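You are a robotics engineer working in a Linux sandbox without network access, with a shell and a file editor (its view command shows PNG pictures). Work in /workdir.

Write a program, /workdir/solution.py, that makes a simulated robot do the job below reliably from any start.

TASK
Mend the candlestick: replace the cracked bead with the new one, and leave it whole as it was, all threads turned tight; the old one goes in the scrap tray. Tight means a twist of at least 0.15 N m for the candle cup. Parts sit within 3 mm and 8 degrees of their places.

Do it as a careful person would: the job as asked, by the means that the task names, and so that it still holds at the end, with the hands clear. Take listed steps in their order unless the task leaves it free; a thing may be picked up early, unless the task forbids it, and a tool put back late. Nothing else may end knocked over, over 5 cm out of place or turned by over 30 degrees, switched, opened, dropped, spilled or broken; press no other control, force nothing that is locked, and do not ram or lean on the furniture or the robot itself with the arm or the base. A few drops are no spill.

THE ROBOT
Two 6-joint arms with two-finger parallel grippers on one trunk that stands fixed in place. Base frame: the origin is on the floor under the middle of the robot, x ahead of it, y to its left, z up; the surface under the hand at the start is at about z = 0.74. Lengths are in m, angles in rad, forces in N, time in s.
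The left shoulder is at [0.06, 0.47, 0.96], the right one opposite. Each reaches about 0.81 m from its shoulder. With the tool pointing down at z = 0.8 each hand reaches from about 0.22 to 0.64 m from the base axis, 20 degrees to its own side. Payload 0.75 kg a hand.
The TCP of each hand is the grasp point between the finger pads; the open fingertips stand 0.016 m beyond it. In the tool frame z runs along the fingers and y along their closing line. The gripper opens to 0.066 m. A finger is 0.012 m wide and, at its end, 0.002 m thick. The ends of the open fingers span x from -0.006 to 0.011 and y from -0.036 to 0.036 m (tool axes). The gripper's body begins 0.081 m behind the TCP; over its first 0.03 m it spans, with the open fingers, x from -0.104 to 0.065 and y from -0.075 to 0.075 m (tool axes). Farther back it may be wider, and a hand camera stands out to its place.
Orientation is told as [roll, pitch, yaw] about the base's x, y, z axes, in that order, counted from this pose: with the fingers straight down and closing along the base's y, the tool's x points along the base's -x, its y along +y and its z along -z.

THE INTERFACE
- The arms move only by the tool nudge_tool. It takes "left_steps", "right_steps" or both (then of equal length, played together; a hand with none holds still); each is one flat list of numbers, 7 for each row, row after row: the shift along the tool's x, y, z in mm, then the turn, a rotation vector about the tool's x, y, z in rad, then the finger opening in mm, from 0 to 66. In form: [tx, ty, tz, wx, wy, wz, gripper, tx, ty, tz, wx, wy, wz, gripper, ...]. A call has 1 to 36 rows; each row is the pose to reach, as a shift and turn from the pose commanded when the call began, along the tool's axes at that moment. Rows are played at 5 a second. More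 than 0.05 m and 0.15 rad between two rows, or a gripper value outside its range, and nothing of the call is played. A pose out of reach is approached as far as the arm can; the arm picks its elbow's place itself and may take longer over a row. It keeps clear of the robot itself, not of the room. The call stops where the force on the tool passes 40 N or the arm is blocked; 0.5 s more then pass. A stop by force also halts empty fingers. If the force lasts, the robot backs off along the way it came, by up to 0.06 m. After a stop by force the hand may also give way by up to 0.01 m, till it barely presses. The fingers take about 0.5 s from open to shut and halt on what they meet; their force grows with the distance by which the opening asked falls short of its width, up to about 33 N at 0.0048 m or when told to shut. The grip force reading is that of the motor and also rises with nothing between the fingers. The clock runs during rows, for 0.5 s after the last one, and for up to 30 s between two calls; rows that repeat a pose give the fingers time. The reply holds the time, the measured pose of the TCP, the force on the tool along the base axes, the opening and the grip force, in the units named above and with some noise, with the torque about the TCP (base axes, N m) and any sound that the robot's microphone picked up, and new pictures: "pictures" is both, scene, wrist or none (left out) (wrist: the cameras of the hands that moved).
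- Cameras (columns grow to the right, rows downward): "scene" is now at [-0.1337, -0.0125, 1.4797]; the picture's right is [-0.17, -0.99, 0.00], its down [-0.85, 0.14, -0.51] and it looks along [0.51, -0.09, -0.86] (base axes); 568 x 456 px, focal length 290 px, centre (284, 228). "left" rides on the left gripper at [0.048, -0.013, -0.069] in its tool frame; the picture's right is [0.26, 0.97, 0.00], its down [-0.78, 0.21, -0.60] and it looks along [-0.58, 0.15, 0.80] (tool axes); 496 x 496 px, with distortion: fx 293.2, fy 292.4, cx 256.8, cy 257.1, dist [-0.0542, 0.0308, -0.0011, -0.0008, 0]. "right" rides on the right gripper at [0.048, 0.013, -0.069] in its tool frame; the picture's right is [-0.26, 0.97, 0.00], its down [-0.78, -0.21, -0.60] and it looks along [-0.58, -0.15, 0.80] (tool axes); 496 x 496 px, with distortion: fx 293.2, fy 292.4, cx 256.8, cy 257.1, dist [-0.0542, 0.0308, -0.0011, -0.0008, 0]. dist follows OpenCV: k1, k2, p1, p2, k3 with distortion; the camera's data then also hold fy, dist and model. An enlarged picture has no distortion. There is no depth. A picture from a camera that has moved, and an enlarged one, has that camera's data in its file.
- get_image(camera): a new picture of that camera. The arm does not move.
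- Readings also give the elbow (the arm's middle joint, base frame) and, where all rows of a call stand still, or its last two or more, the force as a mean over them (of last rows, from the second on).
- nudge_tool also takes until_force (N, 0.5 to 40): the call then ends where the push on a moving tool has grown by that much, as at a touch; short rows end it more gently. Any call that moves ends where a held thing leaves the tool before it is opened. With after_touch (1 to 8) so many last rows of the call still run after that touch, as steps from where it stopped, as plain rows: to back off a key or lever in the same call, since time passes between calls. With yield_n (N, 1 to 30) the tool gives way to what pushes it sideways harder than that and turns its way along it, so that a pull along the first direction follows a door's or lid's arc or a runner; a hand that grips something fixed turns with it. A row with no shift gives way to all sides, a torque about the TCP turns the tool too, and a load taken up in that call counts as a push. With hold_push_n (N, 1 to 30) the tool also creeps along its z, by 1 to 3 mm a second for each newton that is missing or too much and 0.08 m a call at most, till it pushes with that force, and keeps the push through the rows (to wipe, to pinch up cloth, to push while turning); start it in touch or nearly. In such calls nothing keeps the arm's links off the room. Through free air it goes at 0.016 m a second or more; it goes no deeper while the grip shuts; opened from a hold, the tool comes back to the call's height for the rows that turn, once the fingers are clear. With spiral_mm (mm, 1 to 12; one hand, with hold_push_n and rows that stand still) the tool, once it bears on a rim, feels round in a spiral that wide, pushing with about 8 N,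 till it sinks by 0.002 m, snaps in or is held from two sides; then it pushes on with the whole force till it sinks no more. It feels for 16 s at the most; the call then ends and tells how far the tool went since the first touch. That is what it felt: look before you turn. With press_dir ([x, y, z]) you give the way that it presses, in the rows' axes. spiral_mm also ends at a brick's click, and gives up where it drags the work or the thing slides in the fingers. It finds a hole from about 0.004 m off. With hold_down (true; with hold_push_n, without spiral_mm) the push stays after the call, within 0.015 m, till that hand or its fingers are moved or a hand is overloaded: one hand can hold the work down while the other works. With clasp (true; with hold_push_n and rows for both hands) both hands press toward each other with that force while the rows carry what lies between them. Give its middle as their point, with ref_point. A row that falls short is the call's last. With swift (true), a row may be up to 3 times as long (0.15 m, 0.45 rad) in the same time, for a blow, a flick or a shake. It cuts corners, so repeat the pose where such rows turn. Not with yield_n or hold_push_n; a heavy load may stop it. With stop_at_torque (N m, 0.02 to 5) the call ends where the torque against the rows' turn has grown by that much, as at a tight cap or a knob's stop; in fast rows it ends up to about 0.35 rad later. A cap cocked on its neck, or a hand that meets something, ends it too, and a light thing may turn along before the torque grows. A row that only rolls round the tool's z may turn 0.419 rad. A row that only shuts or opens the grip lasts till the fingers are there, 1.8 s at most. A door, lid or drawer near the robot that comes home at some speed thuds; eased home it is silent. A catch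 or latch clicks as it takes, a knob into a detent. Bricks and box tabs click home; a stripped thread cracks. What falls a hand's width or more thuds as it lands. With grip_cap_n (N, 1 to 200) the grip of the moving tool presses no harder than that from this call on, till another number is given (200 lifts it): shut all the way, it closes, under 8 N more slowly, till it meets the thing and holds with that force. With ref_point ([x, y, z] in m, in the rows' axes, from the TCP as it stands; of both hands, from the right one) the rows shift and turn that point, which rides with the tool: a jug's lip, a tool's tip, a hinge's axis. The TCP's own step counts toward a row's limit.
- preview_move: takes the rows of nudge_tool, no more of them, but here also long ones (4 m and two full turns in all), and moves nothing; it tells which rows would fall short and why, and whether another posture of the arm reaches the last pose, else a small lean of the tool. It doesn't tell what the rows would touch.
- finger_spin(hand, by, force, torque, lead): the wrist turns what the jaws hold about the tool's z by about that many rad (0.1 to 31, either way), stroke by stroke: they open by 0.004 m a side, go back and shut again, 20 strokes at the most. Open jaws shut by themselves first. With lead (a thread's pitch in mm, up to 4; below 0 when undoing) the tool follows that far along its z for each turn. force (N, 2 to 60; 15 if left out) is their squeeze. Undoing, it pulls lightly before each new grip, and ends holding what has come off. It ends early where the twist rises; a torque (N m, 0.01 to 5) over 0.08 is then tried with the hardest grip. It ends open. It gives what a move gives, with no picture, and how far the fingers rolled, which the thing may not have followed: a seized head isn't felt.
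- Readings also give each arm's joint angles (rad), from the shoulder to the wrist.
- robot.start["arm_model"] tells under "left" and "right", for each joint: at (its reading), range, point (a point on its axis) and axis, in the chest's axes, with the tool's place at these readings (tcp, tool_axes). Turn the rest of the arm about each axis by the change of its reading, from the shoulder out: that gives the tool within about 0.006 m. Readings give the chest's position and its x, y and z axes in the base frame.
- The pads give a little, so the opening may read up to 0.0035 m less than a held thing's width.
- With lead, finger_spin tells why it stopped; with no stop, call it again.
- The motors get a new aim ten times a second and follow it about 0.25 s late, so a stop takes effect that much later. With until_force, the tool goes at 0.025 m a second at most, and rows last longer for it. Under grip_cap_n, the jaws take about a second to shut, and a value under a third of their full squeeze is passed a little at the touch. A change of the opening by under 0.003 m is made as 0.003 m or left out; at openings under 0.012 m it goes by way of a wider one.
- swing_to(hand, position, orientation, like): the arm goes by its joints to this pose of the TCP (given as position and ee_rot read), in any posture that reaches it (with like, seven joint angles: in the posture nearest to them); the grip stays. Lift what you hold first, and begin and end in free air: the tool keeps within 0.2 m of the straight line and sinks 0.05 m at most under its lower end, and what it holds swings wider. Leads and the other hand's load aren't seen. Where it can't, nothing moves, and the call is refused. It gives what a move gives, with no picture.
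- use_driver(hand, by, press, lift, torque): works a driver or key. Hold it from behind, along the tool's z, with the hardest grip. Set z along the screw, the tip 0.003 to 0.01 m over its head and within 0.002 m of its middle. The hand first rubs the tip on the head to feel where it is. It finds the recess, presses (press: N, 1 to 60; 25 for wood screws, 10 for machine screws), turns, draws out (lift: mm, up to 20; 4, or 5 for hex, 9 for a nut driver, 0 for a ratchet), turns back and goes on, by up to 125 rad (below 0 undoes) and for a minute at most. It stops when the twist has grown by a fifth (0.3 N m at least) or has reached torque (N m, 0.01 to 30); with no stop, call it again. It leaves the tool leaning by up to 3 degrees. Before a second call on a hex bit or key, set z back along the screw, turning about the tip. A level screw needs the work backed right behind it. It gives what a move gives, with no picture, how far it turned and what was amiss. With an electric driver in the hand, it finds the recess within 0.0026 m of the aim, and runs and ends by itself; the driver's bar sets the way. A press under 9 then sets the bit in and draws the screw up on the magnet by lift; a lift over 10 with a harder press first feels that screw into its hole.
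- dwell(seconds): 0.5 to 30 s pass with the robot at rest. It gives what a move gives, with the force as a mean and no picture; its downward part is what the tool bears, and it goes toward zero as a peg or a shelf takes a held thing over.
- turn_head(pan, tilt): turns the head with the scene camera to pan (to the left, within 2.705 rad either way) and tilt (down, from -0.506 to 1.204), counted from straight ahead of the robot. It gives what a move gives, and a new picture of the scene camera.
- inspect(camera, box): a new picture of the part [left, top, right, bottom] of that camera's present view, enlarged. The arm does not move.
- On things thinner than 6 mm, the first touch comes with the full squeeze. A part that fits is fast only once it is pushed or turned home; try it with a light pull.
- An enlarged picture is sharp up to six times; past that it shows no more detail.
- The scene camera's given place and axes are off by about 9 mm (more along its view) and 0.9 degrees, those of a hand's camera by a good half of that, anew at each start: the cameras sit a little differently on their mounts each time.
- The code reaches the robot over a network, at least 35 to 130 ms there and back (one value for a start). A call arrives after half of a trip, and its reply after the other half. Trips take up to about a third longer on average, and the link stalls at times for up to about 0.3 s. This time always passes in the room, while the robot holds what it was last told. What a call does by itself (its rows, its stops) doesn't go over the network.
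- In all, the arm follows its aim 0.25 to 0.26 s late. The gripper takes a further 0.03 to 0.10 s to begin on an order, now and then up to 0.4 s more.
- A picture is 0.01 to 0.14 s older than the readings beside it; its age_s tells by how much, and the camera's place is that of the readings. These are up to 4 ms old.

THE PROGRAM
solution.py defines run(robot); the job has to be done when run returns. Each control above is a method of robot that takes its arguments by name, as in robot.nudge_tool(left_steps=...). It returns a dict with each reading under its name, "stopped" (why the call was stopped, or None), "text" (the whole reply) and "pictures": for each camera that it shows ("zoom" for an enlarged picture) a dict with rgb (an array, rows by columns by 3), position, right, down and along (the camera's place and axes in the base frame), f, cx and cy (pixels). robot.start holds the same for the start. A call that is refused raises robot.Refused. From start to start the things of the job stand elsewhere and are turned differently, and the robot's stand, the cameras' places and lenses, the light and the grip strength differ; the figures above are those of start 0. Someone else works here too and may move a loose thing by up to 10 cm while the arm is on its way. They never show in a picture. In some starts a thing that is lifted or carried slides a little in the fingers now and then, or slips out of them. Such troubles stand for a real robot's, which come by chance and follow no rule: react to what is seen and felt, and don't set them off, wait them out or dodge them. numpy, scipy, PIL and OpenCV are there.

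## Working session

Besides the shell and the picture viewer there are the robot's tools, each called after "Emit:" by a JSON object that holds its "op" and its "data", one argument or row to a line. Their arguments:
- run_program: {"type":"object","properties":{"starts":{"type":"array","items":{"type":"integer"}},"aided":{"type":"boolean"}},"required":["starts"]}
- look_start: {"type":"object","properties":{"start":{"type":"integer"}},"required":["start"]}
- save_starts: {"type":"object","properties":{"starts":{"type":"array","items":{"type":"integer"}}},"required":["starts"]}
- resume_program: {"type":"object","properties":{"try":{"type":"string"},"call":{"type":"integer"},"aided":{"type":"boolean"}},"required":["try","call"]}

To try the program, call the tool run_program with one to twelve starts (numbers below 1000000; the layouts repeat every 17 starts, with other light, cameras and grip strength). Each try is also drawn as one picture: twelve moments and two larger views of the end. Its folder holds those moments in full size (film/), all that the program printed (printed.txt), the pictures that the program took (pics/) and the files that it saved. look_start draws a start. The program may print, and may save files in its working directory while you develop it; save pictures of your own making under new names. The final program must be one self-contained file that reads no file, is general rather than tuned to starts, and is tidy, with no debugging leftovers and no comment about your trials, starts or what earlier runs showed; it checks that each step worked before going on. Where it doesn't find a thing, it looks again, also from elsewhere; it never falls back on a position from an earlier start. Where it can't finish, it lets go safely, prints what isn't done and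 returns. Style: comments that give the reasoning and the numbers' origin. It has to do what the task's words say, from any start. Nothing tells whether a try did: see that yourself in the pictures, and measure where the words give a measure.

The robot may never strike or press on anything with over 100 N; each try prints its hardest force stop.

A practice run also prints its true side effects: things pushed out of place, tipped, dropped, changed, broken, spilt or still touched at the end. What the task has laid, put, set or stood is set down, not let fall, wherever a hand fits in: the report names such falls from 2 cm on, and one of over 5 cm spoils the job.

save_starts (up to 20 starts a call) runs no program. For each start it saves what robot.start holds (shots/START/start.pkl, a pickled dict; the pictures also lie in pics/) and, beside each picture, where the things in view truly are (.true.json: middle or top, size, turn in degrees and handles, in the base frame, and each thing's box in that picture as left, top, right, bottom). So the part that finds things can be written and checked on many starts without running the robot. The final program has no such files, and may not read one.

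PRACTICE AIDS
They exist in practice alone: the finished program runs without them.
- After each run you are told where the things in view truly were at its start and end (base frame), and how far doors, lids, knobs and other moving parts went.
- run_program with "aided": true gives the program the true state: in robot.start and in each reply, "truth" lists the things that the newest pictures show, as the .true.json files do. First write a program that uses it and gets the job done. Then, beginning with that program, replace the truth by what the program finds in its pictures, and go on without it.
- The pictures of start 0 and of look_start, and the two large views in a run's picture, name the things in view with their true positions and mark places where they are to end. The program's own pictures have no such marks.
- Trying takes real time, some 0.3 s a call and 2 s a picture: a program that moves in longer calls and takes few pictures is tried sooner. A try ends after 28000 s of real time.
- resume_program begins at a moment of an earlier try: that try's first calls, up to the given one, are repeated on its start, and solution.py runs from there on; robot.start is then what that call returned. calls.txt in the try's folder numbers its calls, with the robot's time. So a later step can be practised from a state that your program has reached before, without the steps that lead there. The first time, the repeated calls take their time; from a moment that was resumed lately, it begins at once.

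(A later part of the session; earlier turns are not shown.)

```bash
        bench.travel(hand, shifted(tool, rise))
        tool = shifted(tool, self.sight(hand, part))
        hand.settle(shifted(tool, rise), 0.0015, 0.004)
        hand.settle(tool, 0.0008, 0.001, stride=0.008)
        tool = shifted(tool, self.sight(hand, part))
        across, up, _ = hand.miss(tool)
        if across > 0.0015 or abs(up) > 0.0015:
            hand.settle(tool, 0.0008, 0.001)
        hand.grip(0, CARRY_FORCE)
        # the fingers have drawn the part into their middle
        hand.part, part.place = part, HELD
        hand.held = inverse(hand.pose()) @ tool @ held
        hand.held[1, 3] = held[1, 3]
        if not self.holds(hand, part):
            raise Setback("the fingers have missed it")
        hand.move(shifted(hand.pose(), rise), stride=0.005, free=False)

    def see_held(self, hand):
        """Look how the part sits in the fingers now: it may have slid or swivelled between the pads."""
        part, view = hand.part, self.look(hand)
        if not self.holds(hand, part):
            raise Setback("it has slipped out")
        sighting = Sighting(view, view.mount, part.shape)
        middle = upright(part.shape.height / 2 * UP)
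        matches = []
        for swivel in (0.0, 0.15, -0.15, 0.3, -0.3, 0.5, -0.5):
            swivelled = hand.held @ middle @ frame(turn([0, swivel, 0]), np.zeros(3)) @ inverse(middle)
            score, pose = sighting.slide(swivelled, np.eye(3)[[0, 2]], 0.01)
            matches.append((score - 0.1 * abs(swivel), pose))
        pose, met = sighting.refine(max(matches, key=lambda match: match[0])[1], [0.002, 0.001, 0.002, 0.03, 0.1])
        if apart(pose, hand.held)[1] < 0.07:    # no more than the fit's own scatter
            centre = apply(pose, middle[:3, 3])
            pose = frame(hand.held[:3, :3], centre - hand.held[:3, :3] @ middle[:3, 3])
            pose, met = sighting.refine(pose, [0.001, 0.001, 0.001, 0.002, 0.002])
        if sighting.convinces(pose, met):
            hand.held = pose
        return view

    def put(self, hand, part, place):
        self.see_held(hand)
        for stop in (place, LOOSE):
            tool = self.bench.target(hand, part, hand.held, stop)[1]
            if tool is not None:
                goal = tool @ hand.held
                return self.thread(hand, part, goal) if stop == ROD else self.set_down(hand, part, goal)
        raise Trouble(f"there is no room to put the {part.name} down")

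    def let_go(self, hand, part, goal):
        """Open the fingers, and rise to see that the part stands at its goal."""
        part.pose, hand.part = upright((hand.pose() @ hand.held)[:3, 3]), None
        part.pose[2, 3] = goal[2, 3]
        hand.grip(part.opening)
        hand.move(shifted(hand.pose(), self.bench.rise(part, goal[:3, 3]) * UP), stride=0.01)
        self.sight(hand, part)

    def set_down(self, hand, part, goal):
        bench = self.bench
        bench.travel(hand, shifted(goal, bench.rise(part, goal[:3, 3]) * UP) @ inverse(hand.held))
        view = self.see_held(hand)
        if bench.floors()[2].across(goal[:3, 3]) < 0:
            tray = tray_in(view, bench.tray[:3, 3], 0.11)
            if tray is not None and apart(tray, bench.tray)[0] > 0.015:
                bench.tray = tray
                raise Setback("the tray has been moved")
        if min(block.across(goal[:3, 3]) for block in bench.blocks()) < part.shape.radius + 0.008:
            raise Setback("something has been put on its spot")
        hand.settle(shifted(goal, 0.005 * UP) @ inverse(hand.held), 0.002, 0.0015, stride=0.008)
        self.see_held(hand)
        # the soft arm ends a small way down about 1.5 mm short
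        hand.move(shifted(goal, -0.0015 * UP) @ inverse(hand.held), stride=0.002, free=False)
        self.note(part, goal)
        self.let_go(hand, part, goal)

    def thread(self, hand, part, goal):
        """Lower a part over the rod. Its chamfered hole catches the rod's tip from 2.5 mm off."""
        bench = self.bench
        seat = CUP_FREE if part is bench.cup else part.seat

        def tool(height):
            return frame(goal[:3, :3], bench.on_axis(height)) @ inverse(hand.held)

        bench.travel(hand, tool(ROD_TIP + 0.012))
        if bench.see_foot(self.see_held(hand)) is None:
            raise Setback("the foot isn't to be seen")
        hand.settle(tool(ROD_TIP + 0.004), 0.0005, 0.0015, stride=0.004)
        for height, stride in ((max(seat - 0.001, ROD_TIP - 0.01), 0.002), (seat - 0.0015, 0.004)):
            hand.move(tool(height), stride=stride, free=False)
            self.see_held(hand)
            pose = hand.pose() @ hand.held
            off = pose[:3, 3] - bench.on_axis(max(height, seat))
            if off[2] > 0.004 or np.hypot(off[0], off[1]) > 0.003 or pose[2, 2] < np.cos(0.15):
                raise Setback("it doesn't go down over the rod")
        part.place = ROD
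        self.let_go(hand, part, upright(bench.on_axis(seat)))

    # The cup's thread

    def steady_foot(self, newtons):
        """Press the shut left fingertips on the foot's dome: loose, the foot would turn at 0.12 N m."""
        bench, hand = self.bench, self.left
        self.use(hand)
        for twist in (0.7, 0.5, 0.9, 0.3, 1.1):
            yaw = hand.heading(bench.foot[:3, 3]) + twist

            def tips_at(radius, height):
                # far over and on its side, the gripper leaves the cup free for the other hand
                slant = tool_pose(bench.on_axis(height) - radius * turn(yaw * UP)[:, 0], yaw, 0.85)
                return slant @ frame(turn(np.pi / 2 * UP), np.zeros(3)) @ upright([-PAD_MIDDLE, 0, -FINGERTIP])

            way = [tips_at(0.11, 0.12), tips_at(0.07, 0.06), tips_at(0.034, 0.022)]
            if all(hand.strain(pose) + bench.crowding(pose, 0) < np.inf for pose in way):
                break
        else:
            raise Trouble("the left hand doesn't get at the foot")
        hand.opening = 0
        bench.travel(hand, way[0])
        hand.move(way[1])
        bench.see_foot(hand.look(bench.board))
        hand.settle(tips_at(0.034, 0.022), 0.001, 0.002)
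        bench.see_foot(hand.look(bench.board))
        # the dome is 13 mm high there, as the fingertips feel it
        hand.move(tips_at(0.034, 0.009), stride=0.002, free=False)
        hand.press(tips_at(0.034, 0.009), newtons)
        self.way_back, self.busy = way[::-1], None
        points = apply(hand.pose(), gripper_points(0))
        bench.steadying = [Block(upright(point), point[2], 0.01) for point in points[::25]]

    def release_foot(self):
        self.use(None)
        self.bench.steadying, self.busy = [], self.left
        self.left.move(*self.way_back, stride=0.01, free=False)
        self.left.opening = 48

    def plan_strokes(self):
        """The lean, and the turn to either side, that give the longest strokes round the cup.

        Where the arm doesn't reach the cup from straight above, it leans and sweeps a cone.
        """
        hand, options = self.right, []
        for lean in (0.0, 0.1, 0.2, 0.3, 0.4):
            sweep = 0.0
            while sweep < 2.35 and all(hand.strain(self.at_cup(height, side * (sweep + 0.2), lean)) < 0.8
                                       for side in (-1, 1) for height in (0.102, 0.14)):
                sweep += 0.2
            options.append((sweep - 2 * lean, lean, sweep))
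        _, self.lean, self.sweep = max(options)
        if self.sweep < 0.3:
            raise Trouble("the right hand doesn't get round the cup")

    def at_cup(self, height, twist, lean=None):
        point = self.bench.on_axis(height + CUP_GRIP)
        return tool_pose(point, self.right.heading(point) + twist, self.lean if lean is None else lean)

    def reach_round_cup(self, twist):
        """Bring the open right fingers round the cup, looking at it from the strokes' ends first."""
        bench, hand = self.bench, self.right
        self.use(hand)
        hand.opening = bench.cup.opening
        self.plan_strokes()
        for side in (-1, 0, 1):
            bench.travel(hand, self.at_cup(0.14, side * twist * self.sweep))
            self.sight(hand, bench.cup)
        hand.settle(self.at_cup(0.14, twist * self.sweep), 0.0015, 0.004)

    def grip_cup(self, twist, force):
        hand, cup = self.right, self.bench.cup
        hand.settle(self.at_cup(cup.pose[2, 3] - BOARD_TOP, twist), 0.0007, 0.0015)
        hand.grip(0, force)
        if not self.holds(hand, cup):
            raise Setback("the fingers have missed the cup")

    def spin_cup(self, turns, force):
        """Turn the cup stroke by stroke; above 0 undoes it. The hand follows the thread's lead."""
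        hand, cup = self.right, self.bench.cup
        way = np.sign(turns)
        for _ in range(int(np.ceil(abs(turns) * np.pi / self.sweep))):
            self.grip_cup(-way * self.sweep, force)
            before = cup.pose[2, 3] - BOARD_TOP
            after = np.clip(before + way * PITCH * self.sweep / np.pi, cup.seat - 0.0005, CUP_FREE)
            hand.move(self.at_cup(after - 0.0005, way * self.sweep), free=False)
            cup.pose = upright(self.bench.on_axis(after))
            hand.grip(cup.opening)

    def leave_cup(self):
        """Rise from the cup, and return the height at which it is seen."""
        hand = self.right
        hand.grip(self.bench.cup.opening)
        hand.move(self.at_cup(0.14, hand.twist(hand.pose())), stride=0.01)
        self.sight(hand, self.bench.cup)
        return self.bench.cup.pose[2, 3] - BOARD_TOP

    def unscrew(self):
        self.steady_foot(8)
        self.reach_round_cup(-1)
        self.spin_cup(5, 20)
        self.leave_cup()
        self.release_foot()

    def wind_up(self):
        """Twist the cup in small steps with the full grip, and return the most that it has taken (N m).

        A step adds 0.1 N m at most. The wrist's own friction is 0.03 N m, and is taken off.
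        """
        hand, most = self.right, 0.0
        self.grip_cup(min(self.sweep, 0.4), FULL_FORCE)
        step = frame(turn(-0.012 * hand.pose()[:3, :3].T @ UP), np.zeros(3))
        for steps in range(60):
            hand.play([hand.aim @ step] * 2)
            torques = [hand.value("wrist_torque"), self.link.call("dwell", seconds=0.5)["right_wrist_torque"]]
            most = max(most, -np.mean(torques, 0) @ hand.reading()[:3, 2] - 0.03)
            if most > 0.23 or (steps >= 10 and most < 0.08):
                break
        hand.grip(self.bench.cup.opening)
        return most

    def tighten(self):
        self.steady_foot(8)
        self.reach_round_cup(1)
        # with a light grip the fingers slip as soon as the cup is down
        self.spin_cup(-5, SPIN_FORCE)
        for _ in range(5):
            if self.wind_up() > 0.18:
                break
            self.spin_cup(-1, SPIN_FORCE)
        else:
            raise Trouble("the cup doesn't get tight")
        self.leave_cup()
        self.release_foot()

    def mend(self):
        bench = self.bench
        self.survey()
        self.calibrate(self.right)
        self.calibrate(self.left)
        if bench.new_bead.place == LOST:
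            self.search(bench.new_bead)
        self.unscrew()
        for part in (bench.cup, bench.pan, bench.collar):
            self.bring(part, LOOSE)
        self.bring(bench.old_bead, TRAY)
        for part in (bench.new_bead, bench.collar, bench.pan, bench.cup):
            self.bring(part, ROD)
        self.tighten()
        self.use(None)
E
```

```text
(no output)
```

```bash
cd /workdir && ls && wc -l src/*.py && cat mk.sh && cat src/a_base.py src/b_view.py
```

```text
__pycache__
an1.py
an10.py
an11.py
an12.py
an13.py
an14.py
an15.py
an16.py
an17.py
an18.py
an2.py
an3.py
an4.py
an5.py
an6.py
an7.py
an8.py
an9.py
dev_arm.py
kin.py
lib0.py
m.png
m1.png
mk.sh
mont.py
off.py
pics
plot.py
runs
sh.py
shots
solution.py
src
start0
vis0.py
x1.py
x2.py
x3.py
x4.py
x5.py
x6.py
x7.py
x8.py
x9.py
  118 src/a_base.py
  190 src/b_view.py
   91 src/c_calib.py
  209 src/d_hand.py
   62 src/dev.py
  155 src/e_parts.py
   61 src/f_scene.py
  236 src/g_bench.py
  458 src/h_job.py
 1580 total
#!/bin/bash
# dev build: core + dev helpers + the given experiment (+ checkpoint file)
cd /workdir; cat src/[a-z]_*.py src/dev.py > solution.py
if [ -n "$2" ]; then echo "BLOB='$(cat $2)'" >> solution.py; fi
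cat $1 >> solution.py; python3 -m py_compile solution.py
import functools
import itertools

import cv2
import numpy as np
from scipy.linalg import block_diag
from scipy.spatial.transform import Rotation

UP = np.array([0.0, 0.0, 1.0])
TOOL_DOWN = np.diag([-1.0, 1.0, -1.0])      # tool axes at roll = pitch = yaw = 0


def unit(v):
    return np.asarray(v, float) / np.linalg.norm(v)


def turn(vector):
    """Rotation matrix of a rotation vector."""
    return cv2.Rodrigues(np.asarray(vector, float))[0]


def turn_of(matrix):
    """Rotation vector of a rotation matrix."""
    return Rotation.from_matrix(matrix).as_rotvec()


def frame(R, p):
    T = np.eye(4)
    T[:3, :3], T[:3, 3] = R, p
    return T


def inverse(T):
    return frame(T[:3, :3].T, -T[:3, :3].T @ T[:3, 3])


def apply(T, points):
    return np.asarray(points, float) @ T[:3, :3].T + T[:3, 3]


def shifted(T, by):
    return frame(T[:3, :3], T[:3, 3] + by)


def wrapped(angle):
    return (angle + np.pi) % (2 * np.pi) - np.pi


def between(A, B, share, spin):
    """The pose this share of the way from A to B, on a way that turns by spin about the vertical."""
    rest = turn_of(turn(-spin * UP) @ B[:3, :3] @ A[:3, :3].T)
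    return frame(turn(share * spin * UP) @ turn(share * rest) @ A[:3, :3], A[:3, 3] + share * (B[:3, 3] - A[:3, 3]))


def apart(A, B):
    """Distance and angle between two poses."""
    return np.linalg.norm(A[:3, 3] - B[:3, 3]), np.linalg.norm(turn_of(A[:3, :3] @ B[:3, :3].T))


def tool_pose(p, yaw, lean=0.0):
    """Fingers down, leaning forward (away from the hand camera) by lean, the whole turned by yaw."""
    return frame(turn(UP * yaw) @ turn([0.0, -lean, 0.0]) @ TOOL_DOWN, p)


class Chain:
    """Forward and inverse kinematics from robot.start["arm_model"]."""

    def __init__(self, start, side):
        model = start["arm_model"][side]
        chest = frame(np.array(start["chest axes"], float).T, start["chest position"])
        self.used = [i for i, axis in enumerate(model["axis"]) if np.linalg.norm(axis) > 0.5]
        self.at = np.array(model["at"])[self.used]
        self.range = np.array(model["range"])[self.used]
        self.axes = np.array([unit(model["axis"][i]) for i in self.used]) @ chest[:3, :3].T
        self.points = apply(chest, np.array(model["point"])[self.used])
        u, _, v = np.linalg.svd(np.array(model["tool_axes"]).T)
        self.tool = chest @ frame(u @ v, model["tcp"])
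        self.shoulder = self.points[1]

    def links(self, q):
        """The tool's pose, and each joint's axis and a point on it."""
        T, axes, points = np.eye(4), [], []
        for axis, point, angle in zip(self.axes, self.points, q - self.at):
            axes.append(T[:3, :3] @ axis)
            points.append(T[:3, :3] @ point + T[:3, 3])
            R = turn(axis * angle)
            T = T @ frame(R, point - R @ point)
        return T @ self.tool, np.array(axes), np.array(points)

    def pose(self, q):
        return self.links(q)[0]

    def jacobian(self, q):
        T, axes, points = self.links(q)
        return T, np.vstack([np.cross(axes, T[:3, 3] - points).T, axes.T])

    def weight(self, q):
        """Rough torque of gravity on each joint (N m), from masses at elbow, wrist and hand."""
        T, axes, points = self.links(q)
        masses = ((2, 5.0, points[2]), (3, 6.0, points[4]), (5, 8.0, (points[4] + T[:3, 3]) / 2))
        torque = np.zeros(6)
        for joints, newtons, place in masses:
            lever = place - points[:joints]
            torque[:joints] += newtons * (axes[:joints, 1] * lever[:, 0] - axes[:joints, 0] * lever[:, 1])
        return torque

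    def joints(self, T, near):
        """Joint angles for the pose T in the posture of near, or None if it is out of reach."""
        q = np.array(near, float)
        for _ in range(40):
            now, J = self.jacobian(q)
            miss = np.r_[T[:3, 3] - now[:3, 3], turn_of(T[:3, :3] @ now[:3, :3].T)]
            if np.abs(miss).max() < 1e-6:
                return q
            step = np.linalg.solve(J.T @ J + 1e-7 * np.eye(6), J.T @ miss)
            q += step * min(1.0, 0.3 / np.abs(step).max())
            q[2] = max(q[2], 0.02)
        return None


class View:
    """A picture with its lens and the pose that the robot gives for its camera."""

    def __init__(self, picture):
        self.rgb = np.asarray(picture["rgb"], np.float32)
        self.focal = np.array([picture["f"], picture.get("fy", picture["f"])])
        self.centre = np.array([picture["cx"], picture["cy"]]) - 0.5    # cx, cy count from the corner
        self.dist = np.array(picture.get("dist", np.zeros(5)), float)
        u, _, v = np.linalg.svd(np.c_[picture["right"], picture["down"], picture["along"]])
        self.given = frame(u @ v, picture["position"])
        self.pose = self.given          # the best known pose in the world

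    def project(self, points, camera=None):
        """Pixels of points; camera is the camera's pose in the points' frame."""
        camera = self.pose if camera is None else camera
        p = (np.asarray(points, float) - camera[:3, 3]) @ camera[:3, :3]
        depth = np.maximum(p[..., 2], 1e-3)
        x, y = p[..., 0] / depth, p[..., 1] / depth
        r2 = np.minimum(x * x + y * y, 3.0)
        k1, k2, p1, p2, k3 = self.dist
        gain = 1 + r2 * (k1 + r2 * (k2 + r2 * k3))
        bent = np.stack([x * gain + 2 * p1 * x * y + p2 * (r2 + 2 * x * x),
                         y * gain + 2 * p2 * x * y + p1 * (r2 + 2 * y * y)], -1)
        return bent * self.focal + self.centre

    def shows(self, point, margin):
        """Whether this point is in the picture, or within margin pixels of it."""
        pixel = self.project(point)
        return (pixel > -margin).all() and (pixel < np.array(self.rgb.shape[1::-1]) + margin).all()

    def colours(self, pixels, image=None):
        """Colours at a 2-D array of pixels; NaN outside the picture."""
        pixels = np.clip(pixels, -1e4, 1e4).astype(np.float32)
        return cv2.remap(self.rgb if image is None else image, pixels[..., 0], pixels[..., 1],
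                         cv2.INTER_LINEAR, borderMode=cv2.BORDER_CONSTANT, borderValue=(np.nan,) * 4)

    def normals(self, camera, points, tangents, outwards):
        """Pixels of an outline, and its unit normals in the picture, pointing outward."""
        pixels = self.project(points, camera)
        along = self.project(points + 1e-4 * tangents, camera) - pixels
        normals = along[:, ::-1] * [1, -1] / (np.linalg.norm(along, axis=1)[:, None] + 1e-12)
        side = ((self.project(points + 1e-4 * outwards, camera) - pixels) * normals).sum(1)
        return pixels, normals * np.where(side < 0, -1, 1)[:, None]


# Edges are sought in colour profiles across the outline, sampled every half pixel from inside
# to outside. A rule turns profiles into edge strengths: zero where the edge is of the wrong kind.
MARGIN = 10     # samples at each end of a profile that only serve the rules


def ahead(profile, samples):
    return np.roll(profile, -samples, axis=1)


def rise(profile):
    return ahead(profile, 2) - ahead(profile, -2)


def warmth(rgb):
    """Above 0.15 for wood, above 0.7 for the red tray, below zero for the green board."""
    return (rgb[..., 0] - rgb[..., 1]) / (rgb.mean(-1) + 8)


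def wood_to_board(profile):
    warm, light = warmth(profile), profile.mean(-1)
    inside, outside = ahead(warm, -6), ahead(warm, 7)
    fits = (inside > 0.1) & (inside < 0.6) & (outside < inside - 0.15) & (outside < 0.04)
    fits &= (ahead(light, 7) > 30) & (ahead(light, -6) > 35)
    return -rise(profile[..., 0] - 0.9 * profile[..., 1]), fits, 5.0


def black_to_light(profile):
    light = profile.mean(-1)
    return rise(light), ahead(light, -5) < np.minimum(70, 0.7 * ahead(light, 5)), 12.0


def any_edge(profile):
    return np.linalg.norm(rise(profile), axis=-1), True, 10.0


def find_edges(view, camera, outline, reach, rule):
    """For each point of the outline, the best edge within reach pixels along its normal."""
    points = outline[0]
    pixels, normals = view.normals(camera, *outline)
    offsets = np.arange(-2 * reach - MARGIN, 2 * reach + MARGIN + 1) / 2
    line = pixels[:, None] + offsets[:, None] * normals[:, None]
    beside = (normals[:, ::-1] * [1, -1])[:, None]
    profile = sum(view.colours(line + k * beside) for k in (-1, 0, 1)) / 3
    seen = ~np.isnan(profile[:, len(offsets) // 2, 0]) & (apply(inverse(camera), points)[:, 2] > 0.02)
    with np.errstate(invalid="ignore"):
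        strength, fits, least = rule(profile)
    strength = np.nan_to_num(strength)
    peaks = fits & (strength >= ahead(strength, 1)) & (strength >= ahead(strength, -1))
    # of two edges of like strength the nearer one is taken
    score = np.where(peaks, strength / (1 + (offsets / reach) ** 2), 0)[:, MARGIN:-MARGIN]
    best = score.argmax(1) + MARGIN
    top = strength[np.arange(len(best)), best]
    window = best[:, None] + np.arange(-3, 4)
    weight = np.maximum(np.take_along_axis(strength, window, 1) - 0.5 * top[:, None], 0)
    offset = (weight * offsets[window]).sum(1) / (weight.sum(1) + 1e-9)
    found = seen & (score.max(1) > 0) & (top > least)
    return found, pixels + offset[:, None] * normals, normals


def fit_edges(view, outline_from, camera_at, prior, cov, reaches, rule, start=None):
    """Adjust parameters so that a known outline falls on the picture's edges.

    camera_at(x) is the camera's pose in the outline's frame, outline_from(eye) the outline as seen
    from there. Returns x, its covariance, and for each point of the outline whether it met an edge.
    """
    x = np.array(prior if start is None else start, float)
    n = len(x)
    stiffness = np.zeros((n + 1, n + 1))
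    stiffness[:n, :n] = np.linalg.inv(cov)
    stiffness[n, n] = 1 / 0.3 ** 2      # blur and glare shift all edges alike, by some 0.3 px
    bias = 0.0
    for reach in reaches:
        camera = camera_at(x)
        outline = outline_from(camera[:3, 3])
        found, pixels, normals = find_edges(view, camera, outline, reach, rule)
        points, pixels, normals = outline[0][found], pixels[found], normals[found]

        def misses(at):
            return ((view.project(points, camera_at(at)) - pixels) * normals).sum(1)

        miss = misses(x)
        J = np.stack([(misses(x + 1e-6 * e) - miss) / 1e-6 for e in np.eye(n)] + [np.ones(len(miss))], 1)
        step = np.r_[np.zeros(n), bias]
        for scale in np.geomspace(reach / 2, max(0.5, reach / 10), 8):
            # neighbouring points share their errors, so each counts as 0.7 px; outliers fade out
            weight = 1 / (1 + ((miss + J @ step) / scale) ** 2) ** 2 / max(0.7, scale) ** 2
            information = stiffness + (J.T * weight) @ J
            step = -np.linalg.solve(information, (J.T * weight) @ miss + stiffness @ np.r_[x - prior, 0])
        x, bias = x + step[:n], step[n]
    met = found.copy()
    met[found] = np.abs(miss + J @ step) < 1.0
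    return x, np.linalg.inv(information)[:n, :n], met


def circle(radius, z, count):
    """Outline of a circle about the z axis: points, tangents and outward directions."""
    angle = np.arange(count) * 2 * np.pi / count
    out = np.c_[np.cos(angle), np.sin(angle), np.zeros(count)]
    return radius * out + z * UP, np.cross(UP, out), out


def segment(a, b, outward, count):
    a, b = np.asarray(a, float), np.asarray(b, float)
    return np.linspace(a, b, count), np.tile(unit(b - a), (count, 1)), np.tile(unit(outward), (count, 1))


def joined(outlines):
    return tuple(np.vstack(column) for column in zip(*outlines))


# The repair board, in its own frame: origin on its top in the middle of the wooden ring that
# seats the candlestick's foot, y along its length. Sizes as measured in pictures.
BOARD_HALF = np.array([0.12, 0.25])
RING_RADIUS, RING_HEIGHT, RING_POINTS = 0.0503, 0.004, 100


def board_outline(eye):
    """The ring's outer edge, then those edges of the board behind which the table shows."""
    points, tangents, out = circle(RING_RADIUS, RING_HEIGHT, RING_POINTS)
    # where the ring's side faces the camera, its shaded wall blurs the edge: about half of it counts
    facing = ((eye - points) * out).sum(1) > 0
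    points[facing, 2] = 0.6 * RING_HEIGHT
    parts = [(points, tangents, out)]
    for axis in (0, 1):
        for sign in (-1, 1):
            normal, along = sign * np.eye(3)[axis], np.eye(3)[1 - axis] * (BOARD_HALF[1 - axis] - 0.012)
            if eye @ normal < BOARD_HALF[axis]:
                middle = normal * BOARD_HALF[axis]
                parts.append(segment(middle - along, middle + along, -normal, int(400 * BOARD_HALF[1 - axis])))
    return joined(parts)


def finger_outline(gap):
    """The three straight edges of each fingertip that the hand camera sees, in tool axes."""
    parts = []
    for side in (-1, 1):
        def at(x, y, z):
            return np.array([x / 1000, side * (y / 1000 + gap / 2), z / 1000])
        # millimetres, fitted to enlarged pictures at several openings
        parts += [segment(at(-1.8, 0.0, 14.5), at(-9.0, 1.9, -6.0), [-1, -side, 0], 14),
                  segment(at(0.7, -0.15, 16.0), at(6.8, -0.15, 16.0), [0, -side / 2, 1], 10),
                  segment(at(8.95, 1.65, 15.0), at(12.0, 9.7, -2.0), [1, side, 1], 14)]
    return joined(parts)
```

```bash
cd /workdir && cat src/c_calib.py src/d_hand.py
```

```text
class Calibration:
    """Where one hand and its camera truly are, learnt from every picture of the board.

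    The readings differ from the truth by an offset in each joint, by joints that give under the
    arm's weight, by the stand's place, and by the camera's seat on its mount. A Kalman filter
    holds these; its slow drift lets the newest pictures decide near the present pose.
    """
    OFFSET, GIVE, STAND, MOUNT = slice(0, 6), slice(6, 10), slice(10, 13), slice(13, 19)
    SPREAD = np.r_[0.025, 0.02, 0.02, 0.05, 0.05, 0.05, 0.003, 0.003, 0.01, 0.01, 0.015, 0.015, 0.008,
                   [0.005] * 3, [0.008] * 3]
    DRIFT = np.r_[[0.0003] * 6, [0.0] * 4, [0.0001] * 3, [0.00002] * 6]
    JITTER = np.r_[[0.00015] * 3, [0.0005] * 3]     # what the model misses in a single picture

    def __init__(self, chain):
        self.chain = chain
        self.x = np.zeros(len(self.SPREAD))
        self.cov = np.diag(self.SPREAD ** 2)

    def errors(self, q, x):
        return x[self.OFFSET] + np.r_[0, x[self.GIVE], 0] * self.chain.weight(q)

    def tool(self, q, x=None):
        """The tool's true pose at these joint readings."""
        x = self.x if x is None else x
        return shifted(self.chain.pose(q + self.errors(q, x)), x[self.STAND])

    def joints(self, T, near):
        """The joint readings at which the tool truly has the pose T, or None."""
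        true = self.chain.joints(shifted(T, -self.x[self.STAND]), near + self.errors(near, self.x))
        if true is None:
            return None
        return true - self.errors(true - self.errors(near, self.x), self.x)

    def mount(self, nominal, x=None):
        """The camera's true pose in tool axes."""
        seat = (self.x if x is None else x)[self.MOUNT]
        return frame(turn(seat[3:]) @ nominal[:3, :3], nominal[:3, 3] + seat[:3])

    def see_fingers(self, view, nominal, gap):
        outline = finger_outline(gap)
        x, cov, met = fit_edges(view, lambda eye: outline, lambda x: self.mount(nominal, x),
                                self.x, self.cov, (40, 25, 12, 6, 3), black_to_light)
        # each fingertip has to show most of its edges
        if min(met[:len(met) // 2].mean(), met[len(met) // 2:].mean()) < 0.6:
            return False
        self.x, self.cov = x, cov
        return True

    def see_board(self, view, nominal, q, board):
        """Learn from the board in this picture, and set the view's pose. False if it isn't seen."""
        n = len(self.x)
        to_board = inverse(board)

        def camera_at(x):
            return to_board @ self.tool(q, x) @ self.mount(nominal, x) @ frame(turn(x[n + 3:]), x[n:n + 3])

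        prior = np.r_[self.x, np.zeros(6)]
        cov = block_diag(self.cov + np.diag(self.DRIFT ** 2), np.diag(self.JITTER ** 2))
        view.pose = board @ camera_at(prior)
        # how far off the ring may be in the picture sets the reach of the search
        middle = view.project(np.zeros(3), camera_at(prior))
        J = np.stack([(view.project(np.zeros(3), camera_at(prior + 1e-6 * e)) - middle) / 1e-6
                      for e in np.eye(n + 6)], 1)
        spread = J @ cov @ J.T
        reach = int(np.clip(4 * np.sqrt(np.trace(spread)), 6, 70))
        start = prior
        if reach > 10:
            start = prior + cov @ J.T @ np.linalg.solve(spread, ring_shift(view, camera_at(prior), reach))
        reaches = (min(reach, 20), min(reach, 10), 5, 3)
        x, cov, met = fit_edges(view, board_outline, camera_at, prior, cov, reaches, wood_to_board, start)
        if met[:RING_POINTS].sum() < 20 and (reach > 10 or met.sum() < 50):
            return False
        self.x, self.cov = x[:n], cov[:n, :n]
        view.pose = board @ camera_at(x)
        return True


def ring_shift(view, camera, reach):
    """The shift in pixels that best lays the wooden ring on the picture."""
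    warm = warmth(cv2.GaussianBlur(view.rgb, (0, 0), 1.0))
    wood, green = ((warm > 0.12) & (warm < 0.6)).astype(np.float32), (warm < 0.03).astype(np.float32)
    shifts = np.stack(np.meshgrid(*[np.arange(-reach, reach + 1, 2)] * 2), -1).reshape(-1, 1, 2)

    def sample(image, radius):
        pixels = view.project(circle(radius, RING_HEIGHT, 48)[0], camera)
        return np.nan_to_num(view.colours(pixels + shifts, image))

    score = sample(wood, 0.93 * RING_RADIUS) * sample(green, 1.12 * RING_RADIUS) * sample(green, 0.75 * RING_RADIUS)
    return shifts[score.sum(1).argmax(), 0]


class Trouble(Exception):
    """The job can't go on."""


class Setback(Exception):
    """A step went wrong, and may be tried anew."""


class Link:
    """The robot, with its newest readings."""

    def __init__(self, robot):
        self.robot, self.now = robot, robot.start

    def call(self, control, **arguments):
        reply = getattr(self.robot, control)(**arguments)
        if "right_position" in reply:
            self.now = reply
        return reply

    def picture(self, camera, box=None):
        if box is None:
            return View(self.call("get_image", camera=camera)["pictures"][camera])
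        return View(self.call("inspect", camera=camera, box=[int(b) for b in box])["pictures"]["zoom"])


class Hand:
    """Moves one hand to true poses, in spite of its soft and sticking joints.

    A joint rests anywhere within a band around its sagged command: it moves only once the command
    leads by the band's half width. So each row is worked out in joint space, with that lead added
    in the direction each joint has to go. Middle and width of each band are learnt on the way.
    """
    SAG = np.array([0, 0.003, 0.003, 0, 0, 0])                          # rad per N m of weight
    HALF_BAND = np.array([0.003, 0.014, 0.006, 0.002, 0.002, 0.002])    # rad, measured in slow sweeps
    SCATTER = np.array([0.0015, 0.003, 0.004, 0.002, 0.003, 0.002])     # rad, where a joint comes to rest
    STIFFNESS = np.array([43, 265, 227, 10.4, 37, 8])                   # N m per rad, from lag against torque

    def __init__(self, link, side):
        self.link, self.side = link, side
        self.chain = Chain(link.robot.start, side)
        self.calibration = Calibration(self.chain)
        self.aim = self.reading()       # the pose last commanded, in the robot's own terms
        self.aim_is_known = False       # not at the start, nor after a stop
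        self.opening = min(66.0, 1000 * self.gap())
        self.band = np.c_[np.zeros(6), self.HALF_BAND]
        self.band_cov = np.array([np.diag([(1.5 * s) ** 2, (0.25 * h) ** 2])
                                  for s, h in zip(self.SCATTER, self.HALF_BAND)])
        self.fingers_seen = 0
        self.part = self.held = None    # what it holds, and that part's pose in tool axes
        self.aside = tool_pose([0.30, 0.40 if side == "left" else -0.40, 1.0], 0.0)

    def value(self, name):
        return self.link.now[f"{self.side}_{name}"]

    def gap(self):
        return self.value("finger_gap")

    def reading(self):
        return frame(Rotation.from_euler("xyz", self.value("ee_rot")).as_matrix() @ TOOL_DOWN, self.value("position"))

    def joints(self):
        """Joint angles; worked back from the pose, which is read more finely than they are."""
        coarse = np.array(self.value("joint angles"))[self.chain.used]
        fine = self.chain.joints(self.reading(), coarse)
        return coarse if fine is None else fine

    def pose(self):
        return self.calibration.tool(self.joints())

    def heading(self, point):
        """The direction from the shoulder to this point: at that yaw the wrist's roll is in its middle."""
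        return np.arctan2(*(point - self.chain.shoulder)[1::-1])

    def twist(self, T):
        """How far a pose is turned about the vertical from its heading."""
        return wrapped(np.arctan2(-T[0, 1], T[1, 1]) - self.heading(T[:3, 3]))

    def room(self, q):
        """Radians to spare before a joint's stop, a stretched elbow or a straight wrist, where the arm fails."""
        return min(q[2] - 0.25, q[4] - 0.15, (q - self.chain.range[:, 0]).min(), (self.chain.range[:, 1] - q).min())

    def strain(self, T):
        """0 for a pose that the arm takes with ease, up to 1 at its limits, and infinite beyond."""
        chain, q = self.chain, self.chain.at.copy()
        q[0] += chain.axes[0, 2] * (self.heading(T[:3, 3]) - self.heading(chain.tool[:3, 3]))
        q[5] += chain.axes[5, 2] * (self.twist(T) - self.twist(chain.tool))
        q = self.calibration.joints(T, q)
        if q is None or self.room(q) < 0.1:
            return np.inf
        return max(0.0, (0.5 - self.room(q)) / 0.4) ** 2

    def command_for(self, q, lead):
        """The pose to command so that the joints rest at q; lead runs from -1 to 1 across each band."""
        return self.chain.pose(q - self.SAG * self.chain.weight(q) - self.band[:, 0] + lead * self.band[:, 1])

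    def play(self, aims, **options):
        """Send commanded poses as rows: 36 in a call, and under 0.05 m and 0.15 rad apart."""
        poses = [self.aim]
        for aim in aims:
            last = poses[-1]
            distance, angle = apart(last, aim)
            count = int(max(distance / 0.045, angle / 0.14)) + 1
            poses += [between(last, aim, (k + 1) / count, 0.0) for k in range(count)]
        for first in range(1, len(poses), 36):
            batch, rows = poses[first:first + 36], []
            for aim in batch:
                step = inverse(self.aim) @ aim
                rows += [*(1000 * step[:3, 3]), *turn_of(step[:3, :3]), self.opening]
            reply = self.link.call("nudge_tool", **{f"{self.side}_steps": [float(v) for v in rows]}, **options)
            self.aim = batch[-1]
            distance, angle = apart(self.aim, self.reading())
            if reply["stopped"] or distance > 0.05 or angle > 0.2:
                self.aim, self.aim_is_known = self.command_for(self.joints(), 0), False
                raise Setback(f"the {self.side} arm stopped short ({reply['stopped']})")

    def swing(self, goal):
        """A move in free air. As it names its goal outright, the command is known after it."""
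        rpy = Rotation.from_matrix(goal[:3, :3] @ TOOL_DOWN.T).as_euler("xyz")
        self.link.call("swing_to", hand=self.side, position=[float(v) for v in goal[:3, 3]],
                       orientation=[float(v) for v in rpy])
        self.aim, self.aim_is_known = goal, True

    def line(self, goals, stride):
        """Poses, row by row, on straight lines through these goals. The wrist rolls through its middle."""
        poses = [self.pose()]
        for goal in goals:
            start = poses[-1]
            spin = self.twist(goal) - self.twist(start) + self.heading(goal[:3, 3]) - self.heading(start[:3, 3])
            distance, angle = apart(start, between(start, goal, 0.1, spin))
            rows = int(np.ceil(10 * max(distance / stride, angle / 0.11, 0.001)))
            poses += [between(start, goal, (row + 1) / rows, spin) for row in range(rows)]
        return poses[1:]

    def route(self, poses):
        """Joint readings from here along these poses, or None if the arm can't follow them."""
        route = [self.joints()]
        least = min(0.0, self.room(route[0]) - 0.05)
        for pose in poses:
            q = self.calibration.joints(pose, route[-1])
            if q is None or self.room(q) < least or np.abs(q - route[-1]).max() > 0.35:
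                return None
            route.append(q)
        return np.array(route)

    def move(self, *goals, stride=0.02, free=True):
        """Go through these true poses. With free, nothing is touched, so the miss teaches the bands."""
        route = self.route(self.line(goals, stride))
        if route is None:
            raise Setback(f"the {self.side} arm can't reach its goal")
        ways, way, mark = [], np.zeros(6), route[0]
        for q in route[1:]:
            moves = np.abs(q - mark) > 0.0006       # a joint with less to go is left where it sticks
            way, mark = np.where(moves, np.sign(q - mark), way), np.where(moves, q, mark)
            ways.append(way)
        # first take up the bands, and at the end go back toward their middles, where the arm stays put
        aims = [self.command_for(route[0], 0.7 * ways[0])]
        aims += [self.command_for(q, way) for q, way in zip(route[1:], ways)]
        self.play(aims + [aims[-1], self.command_for(route[-1], 0.3 * way)])
        if free:
            self.learn_bands(self.joints() - route[-1], way, np.abs(route[-1] - route[0])[:5].max())

    def learn_bands(self, miss, way, travel):
        for j in range(6):
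            cov = self.band_cov[j] + np.diag([0.03 + 2 * travel ** 2, 0.002]) * self.SCATTER[j] ** 2
            if way[j]:
                seen = np.array([1.0, -way[j]])
                gain = cov @ seen / (seen @ cov @ seen + self.SCATTER[j] ** 2)
                self.band[j] += gain * np.clip(miss[j], -4 * self.SCATTER[j], 4 * self.SCATTER[j])
                cov = cov - np.outer(gain, seen @ cov)
            self.band_cov[j] = cov

    def miss(self, goal):
        """Sideways and upward distance (m) and angle (rad) from the goal."""
        now = self.pose()
        off = now[:3, 3] - goal[:3, 3]
        return np.hypot(off[0], off[1]), off[2], apart(now, goal)[1]

    def settle(self, goal, sideways, upright, stride=0.01):
        """Move and correct until the hand rests about this near the goal; the demand eases as tries go by."""
        for tries in range(8):
            self.move(goal, stride=stride)
            across, up, angle = self.miss(goal)
            if max(across / sideways, abs(up) / upright, angle / 0.01) < 1 + 0.15 * tries:
                return

    def press(self, goal, newtons):
        """Bear down with about this force on something that keeps the hand just short of the goal."""
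        q = self.calibration.joints(goal, self.joints())
        give = self.chain.jacobian(q)[1].T @ np.r_[-newtons * UP, np.zeros(3)] / self.STIFFNESS
        aim = self.command_for(q + give, np.sign(give) * [0, 1, 1, 0, 1, 0])
        self.play([between(self.aim, aim, share, 0.0) for share in (0.25, 0.5, 0.75, 1, 1)])

    def grip(self, opening, force=None):
        """Set the opening (mm); with force (N), the squeeze is held to that."""
        self.opening = opening
        self.play([self.aim] * 2, **({} if force is None else {"grip_cap_n": force}))

    def look(self, board):
        """A picture from this hand's camera, with its true pose and its true seat on the hand."""
        view = self.link.picture(self.side)
        nominal = inverse(self.reading()) @ view.given
        if self.fingers_seen < 2 and self.part is None and self.gap() > 0.03:
            self.fingers_seen += self.calibration.see_fingers(view, nominal, self.gap())
        view.sees_board = self.calibration.see_board(view, nominal, self.joints(), board)
        view.mount = self.calibration.mount(nominal)
        return view
```

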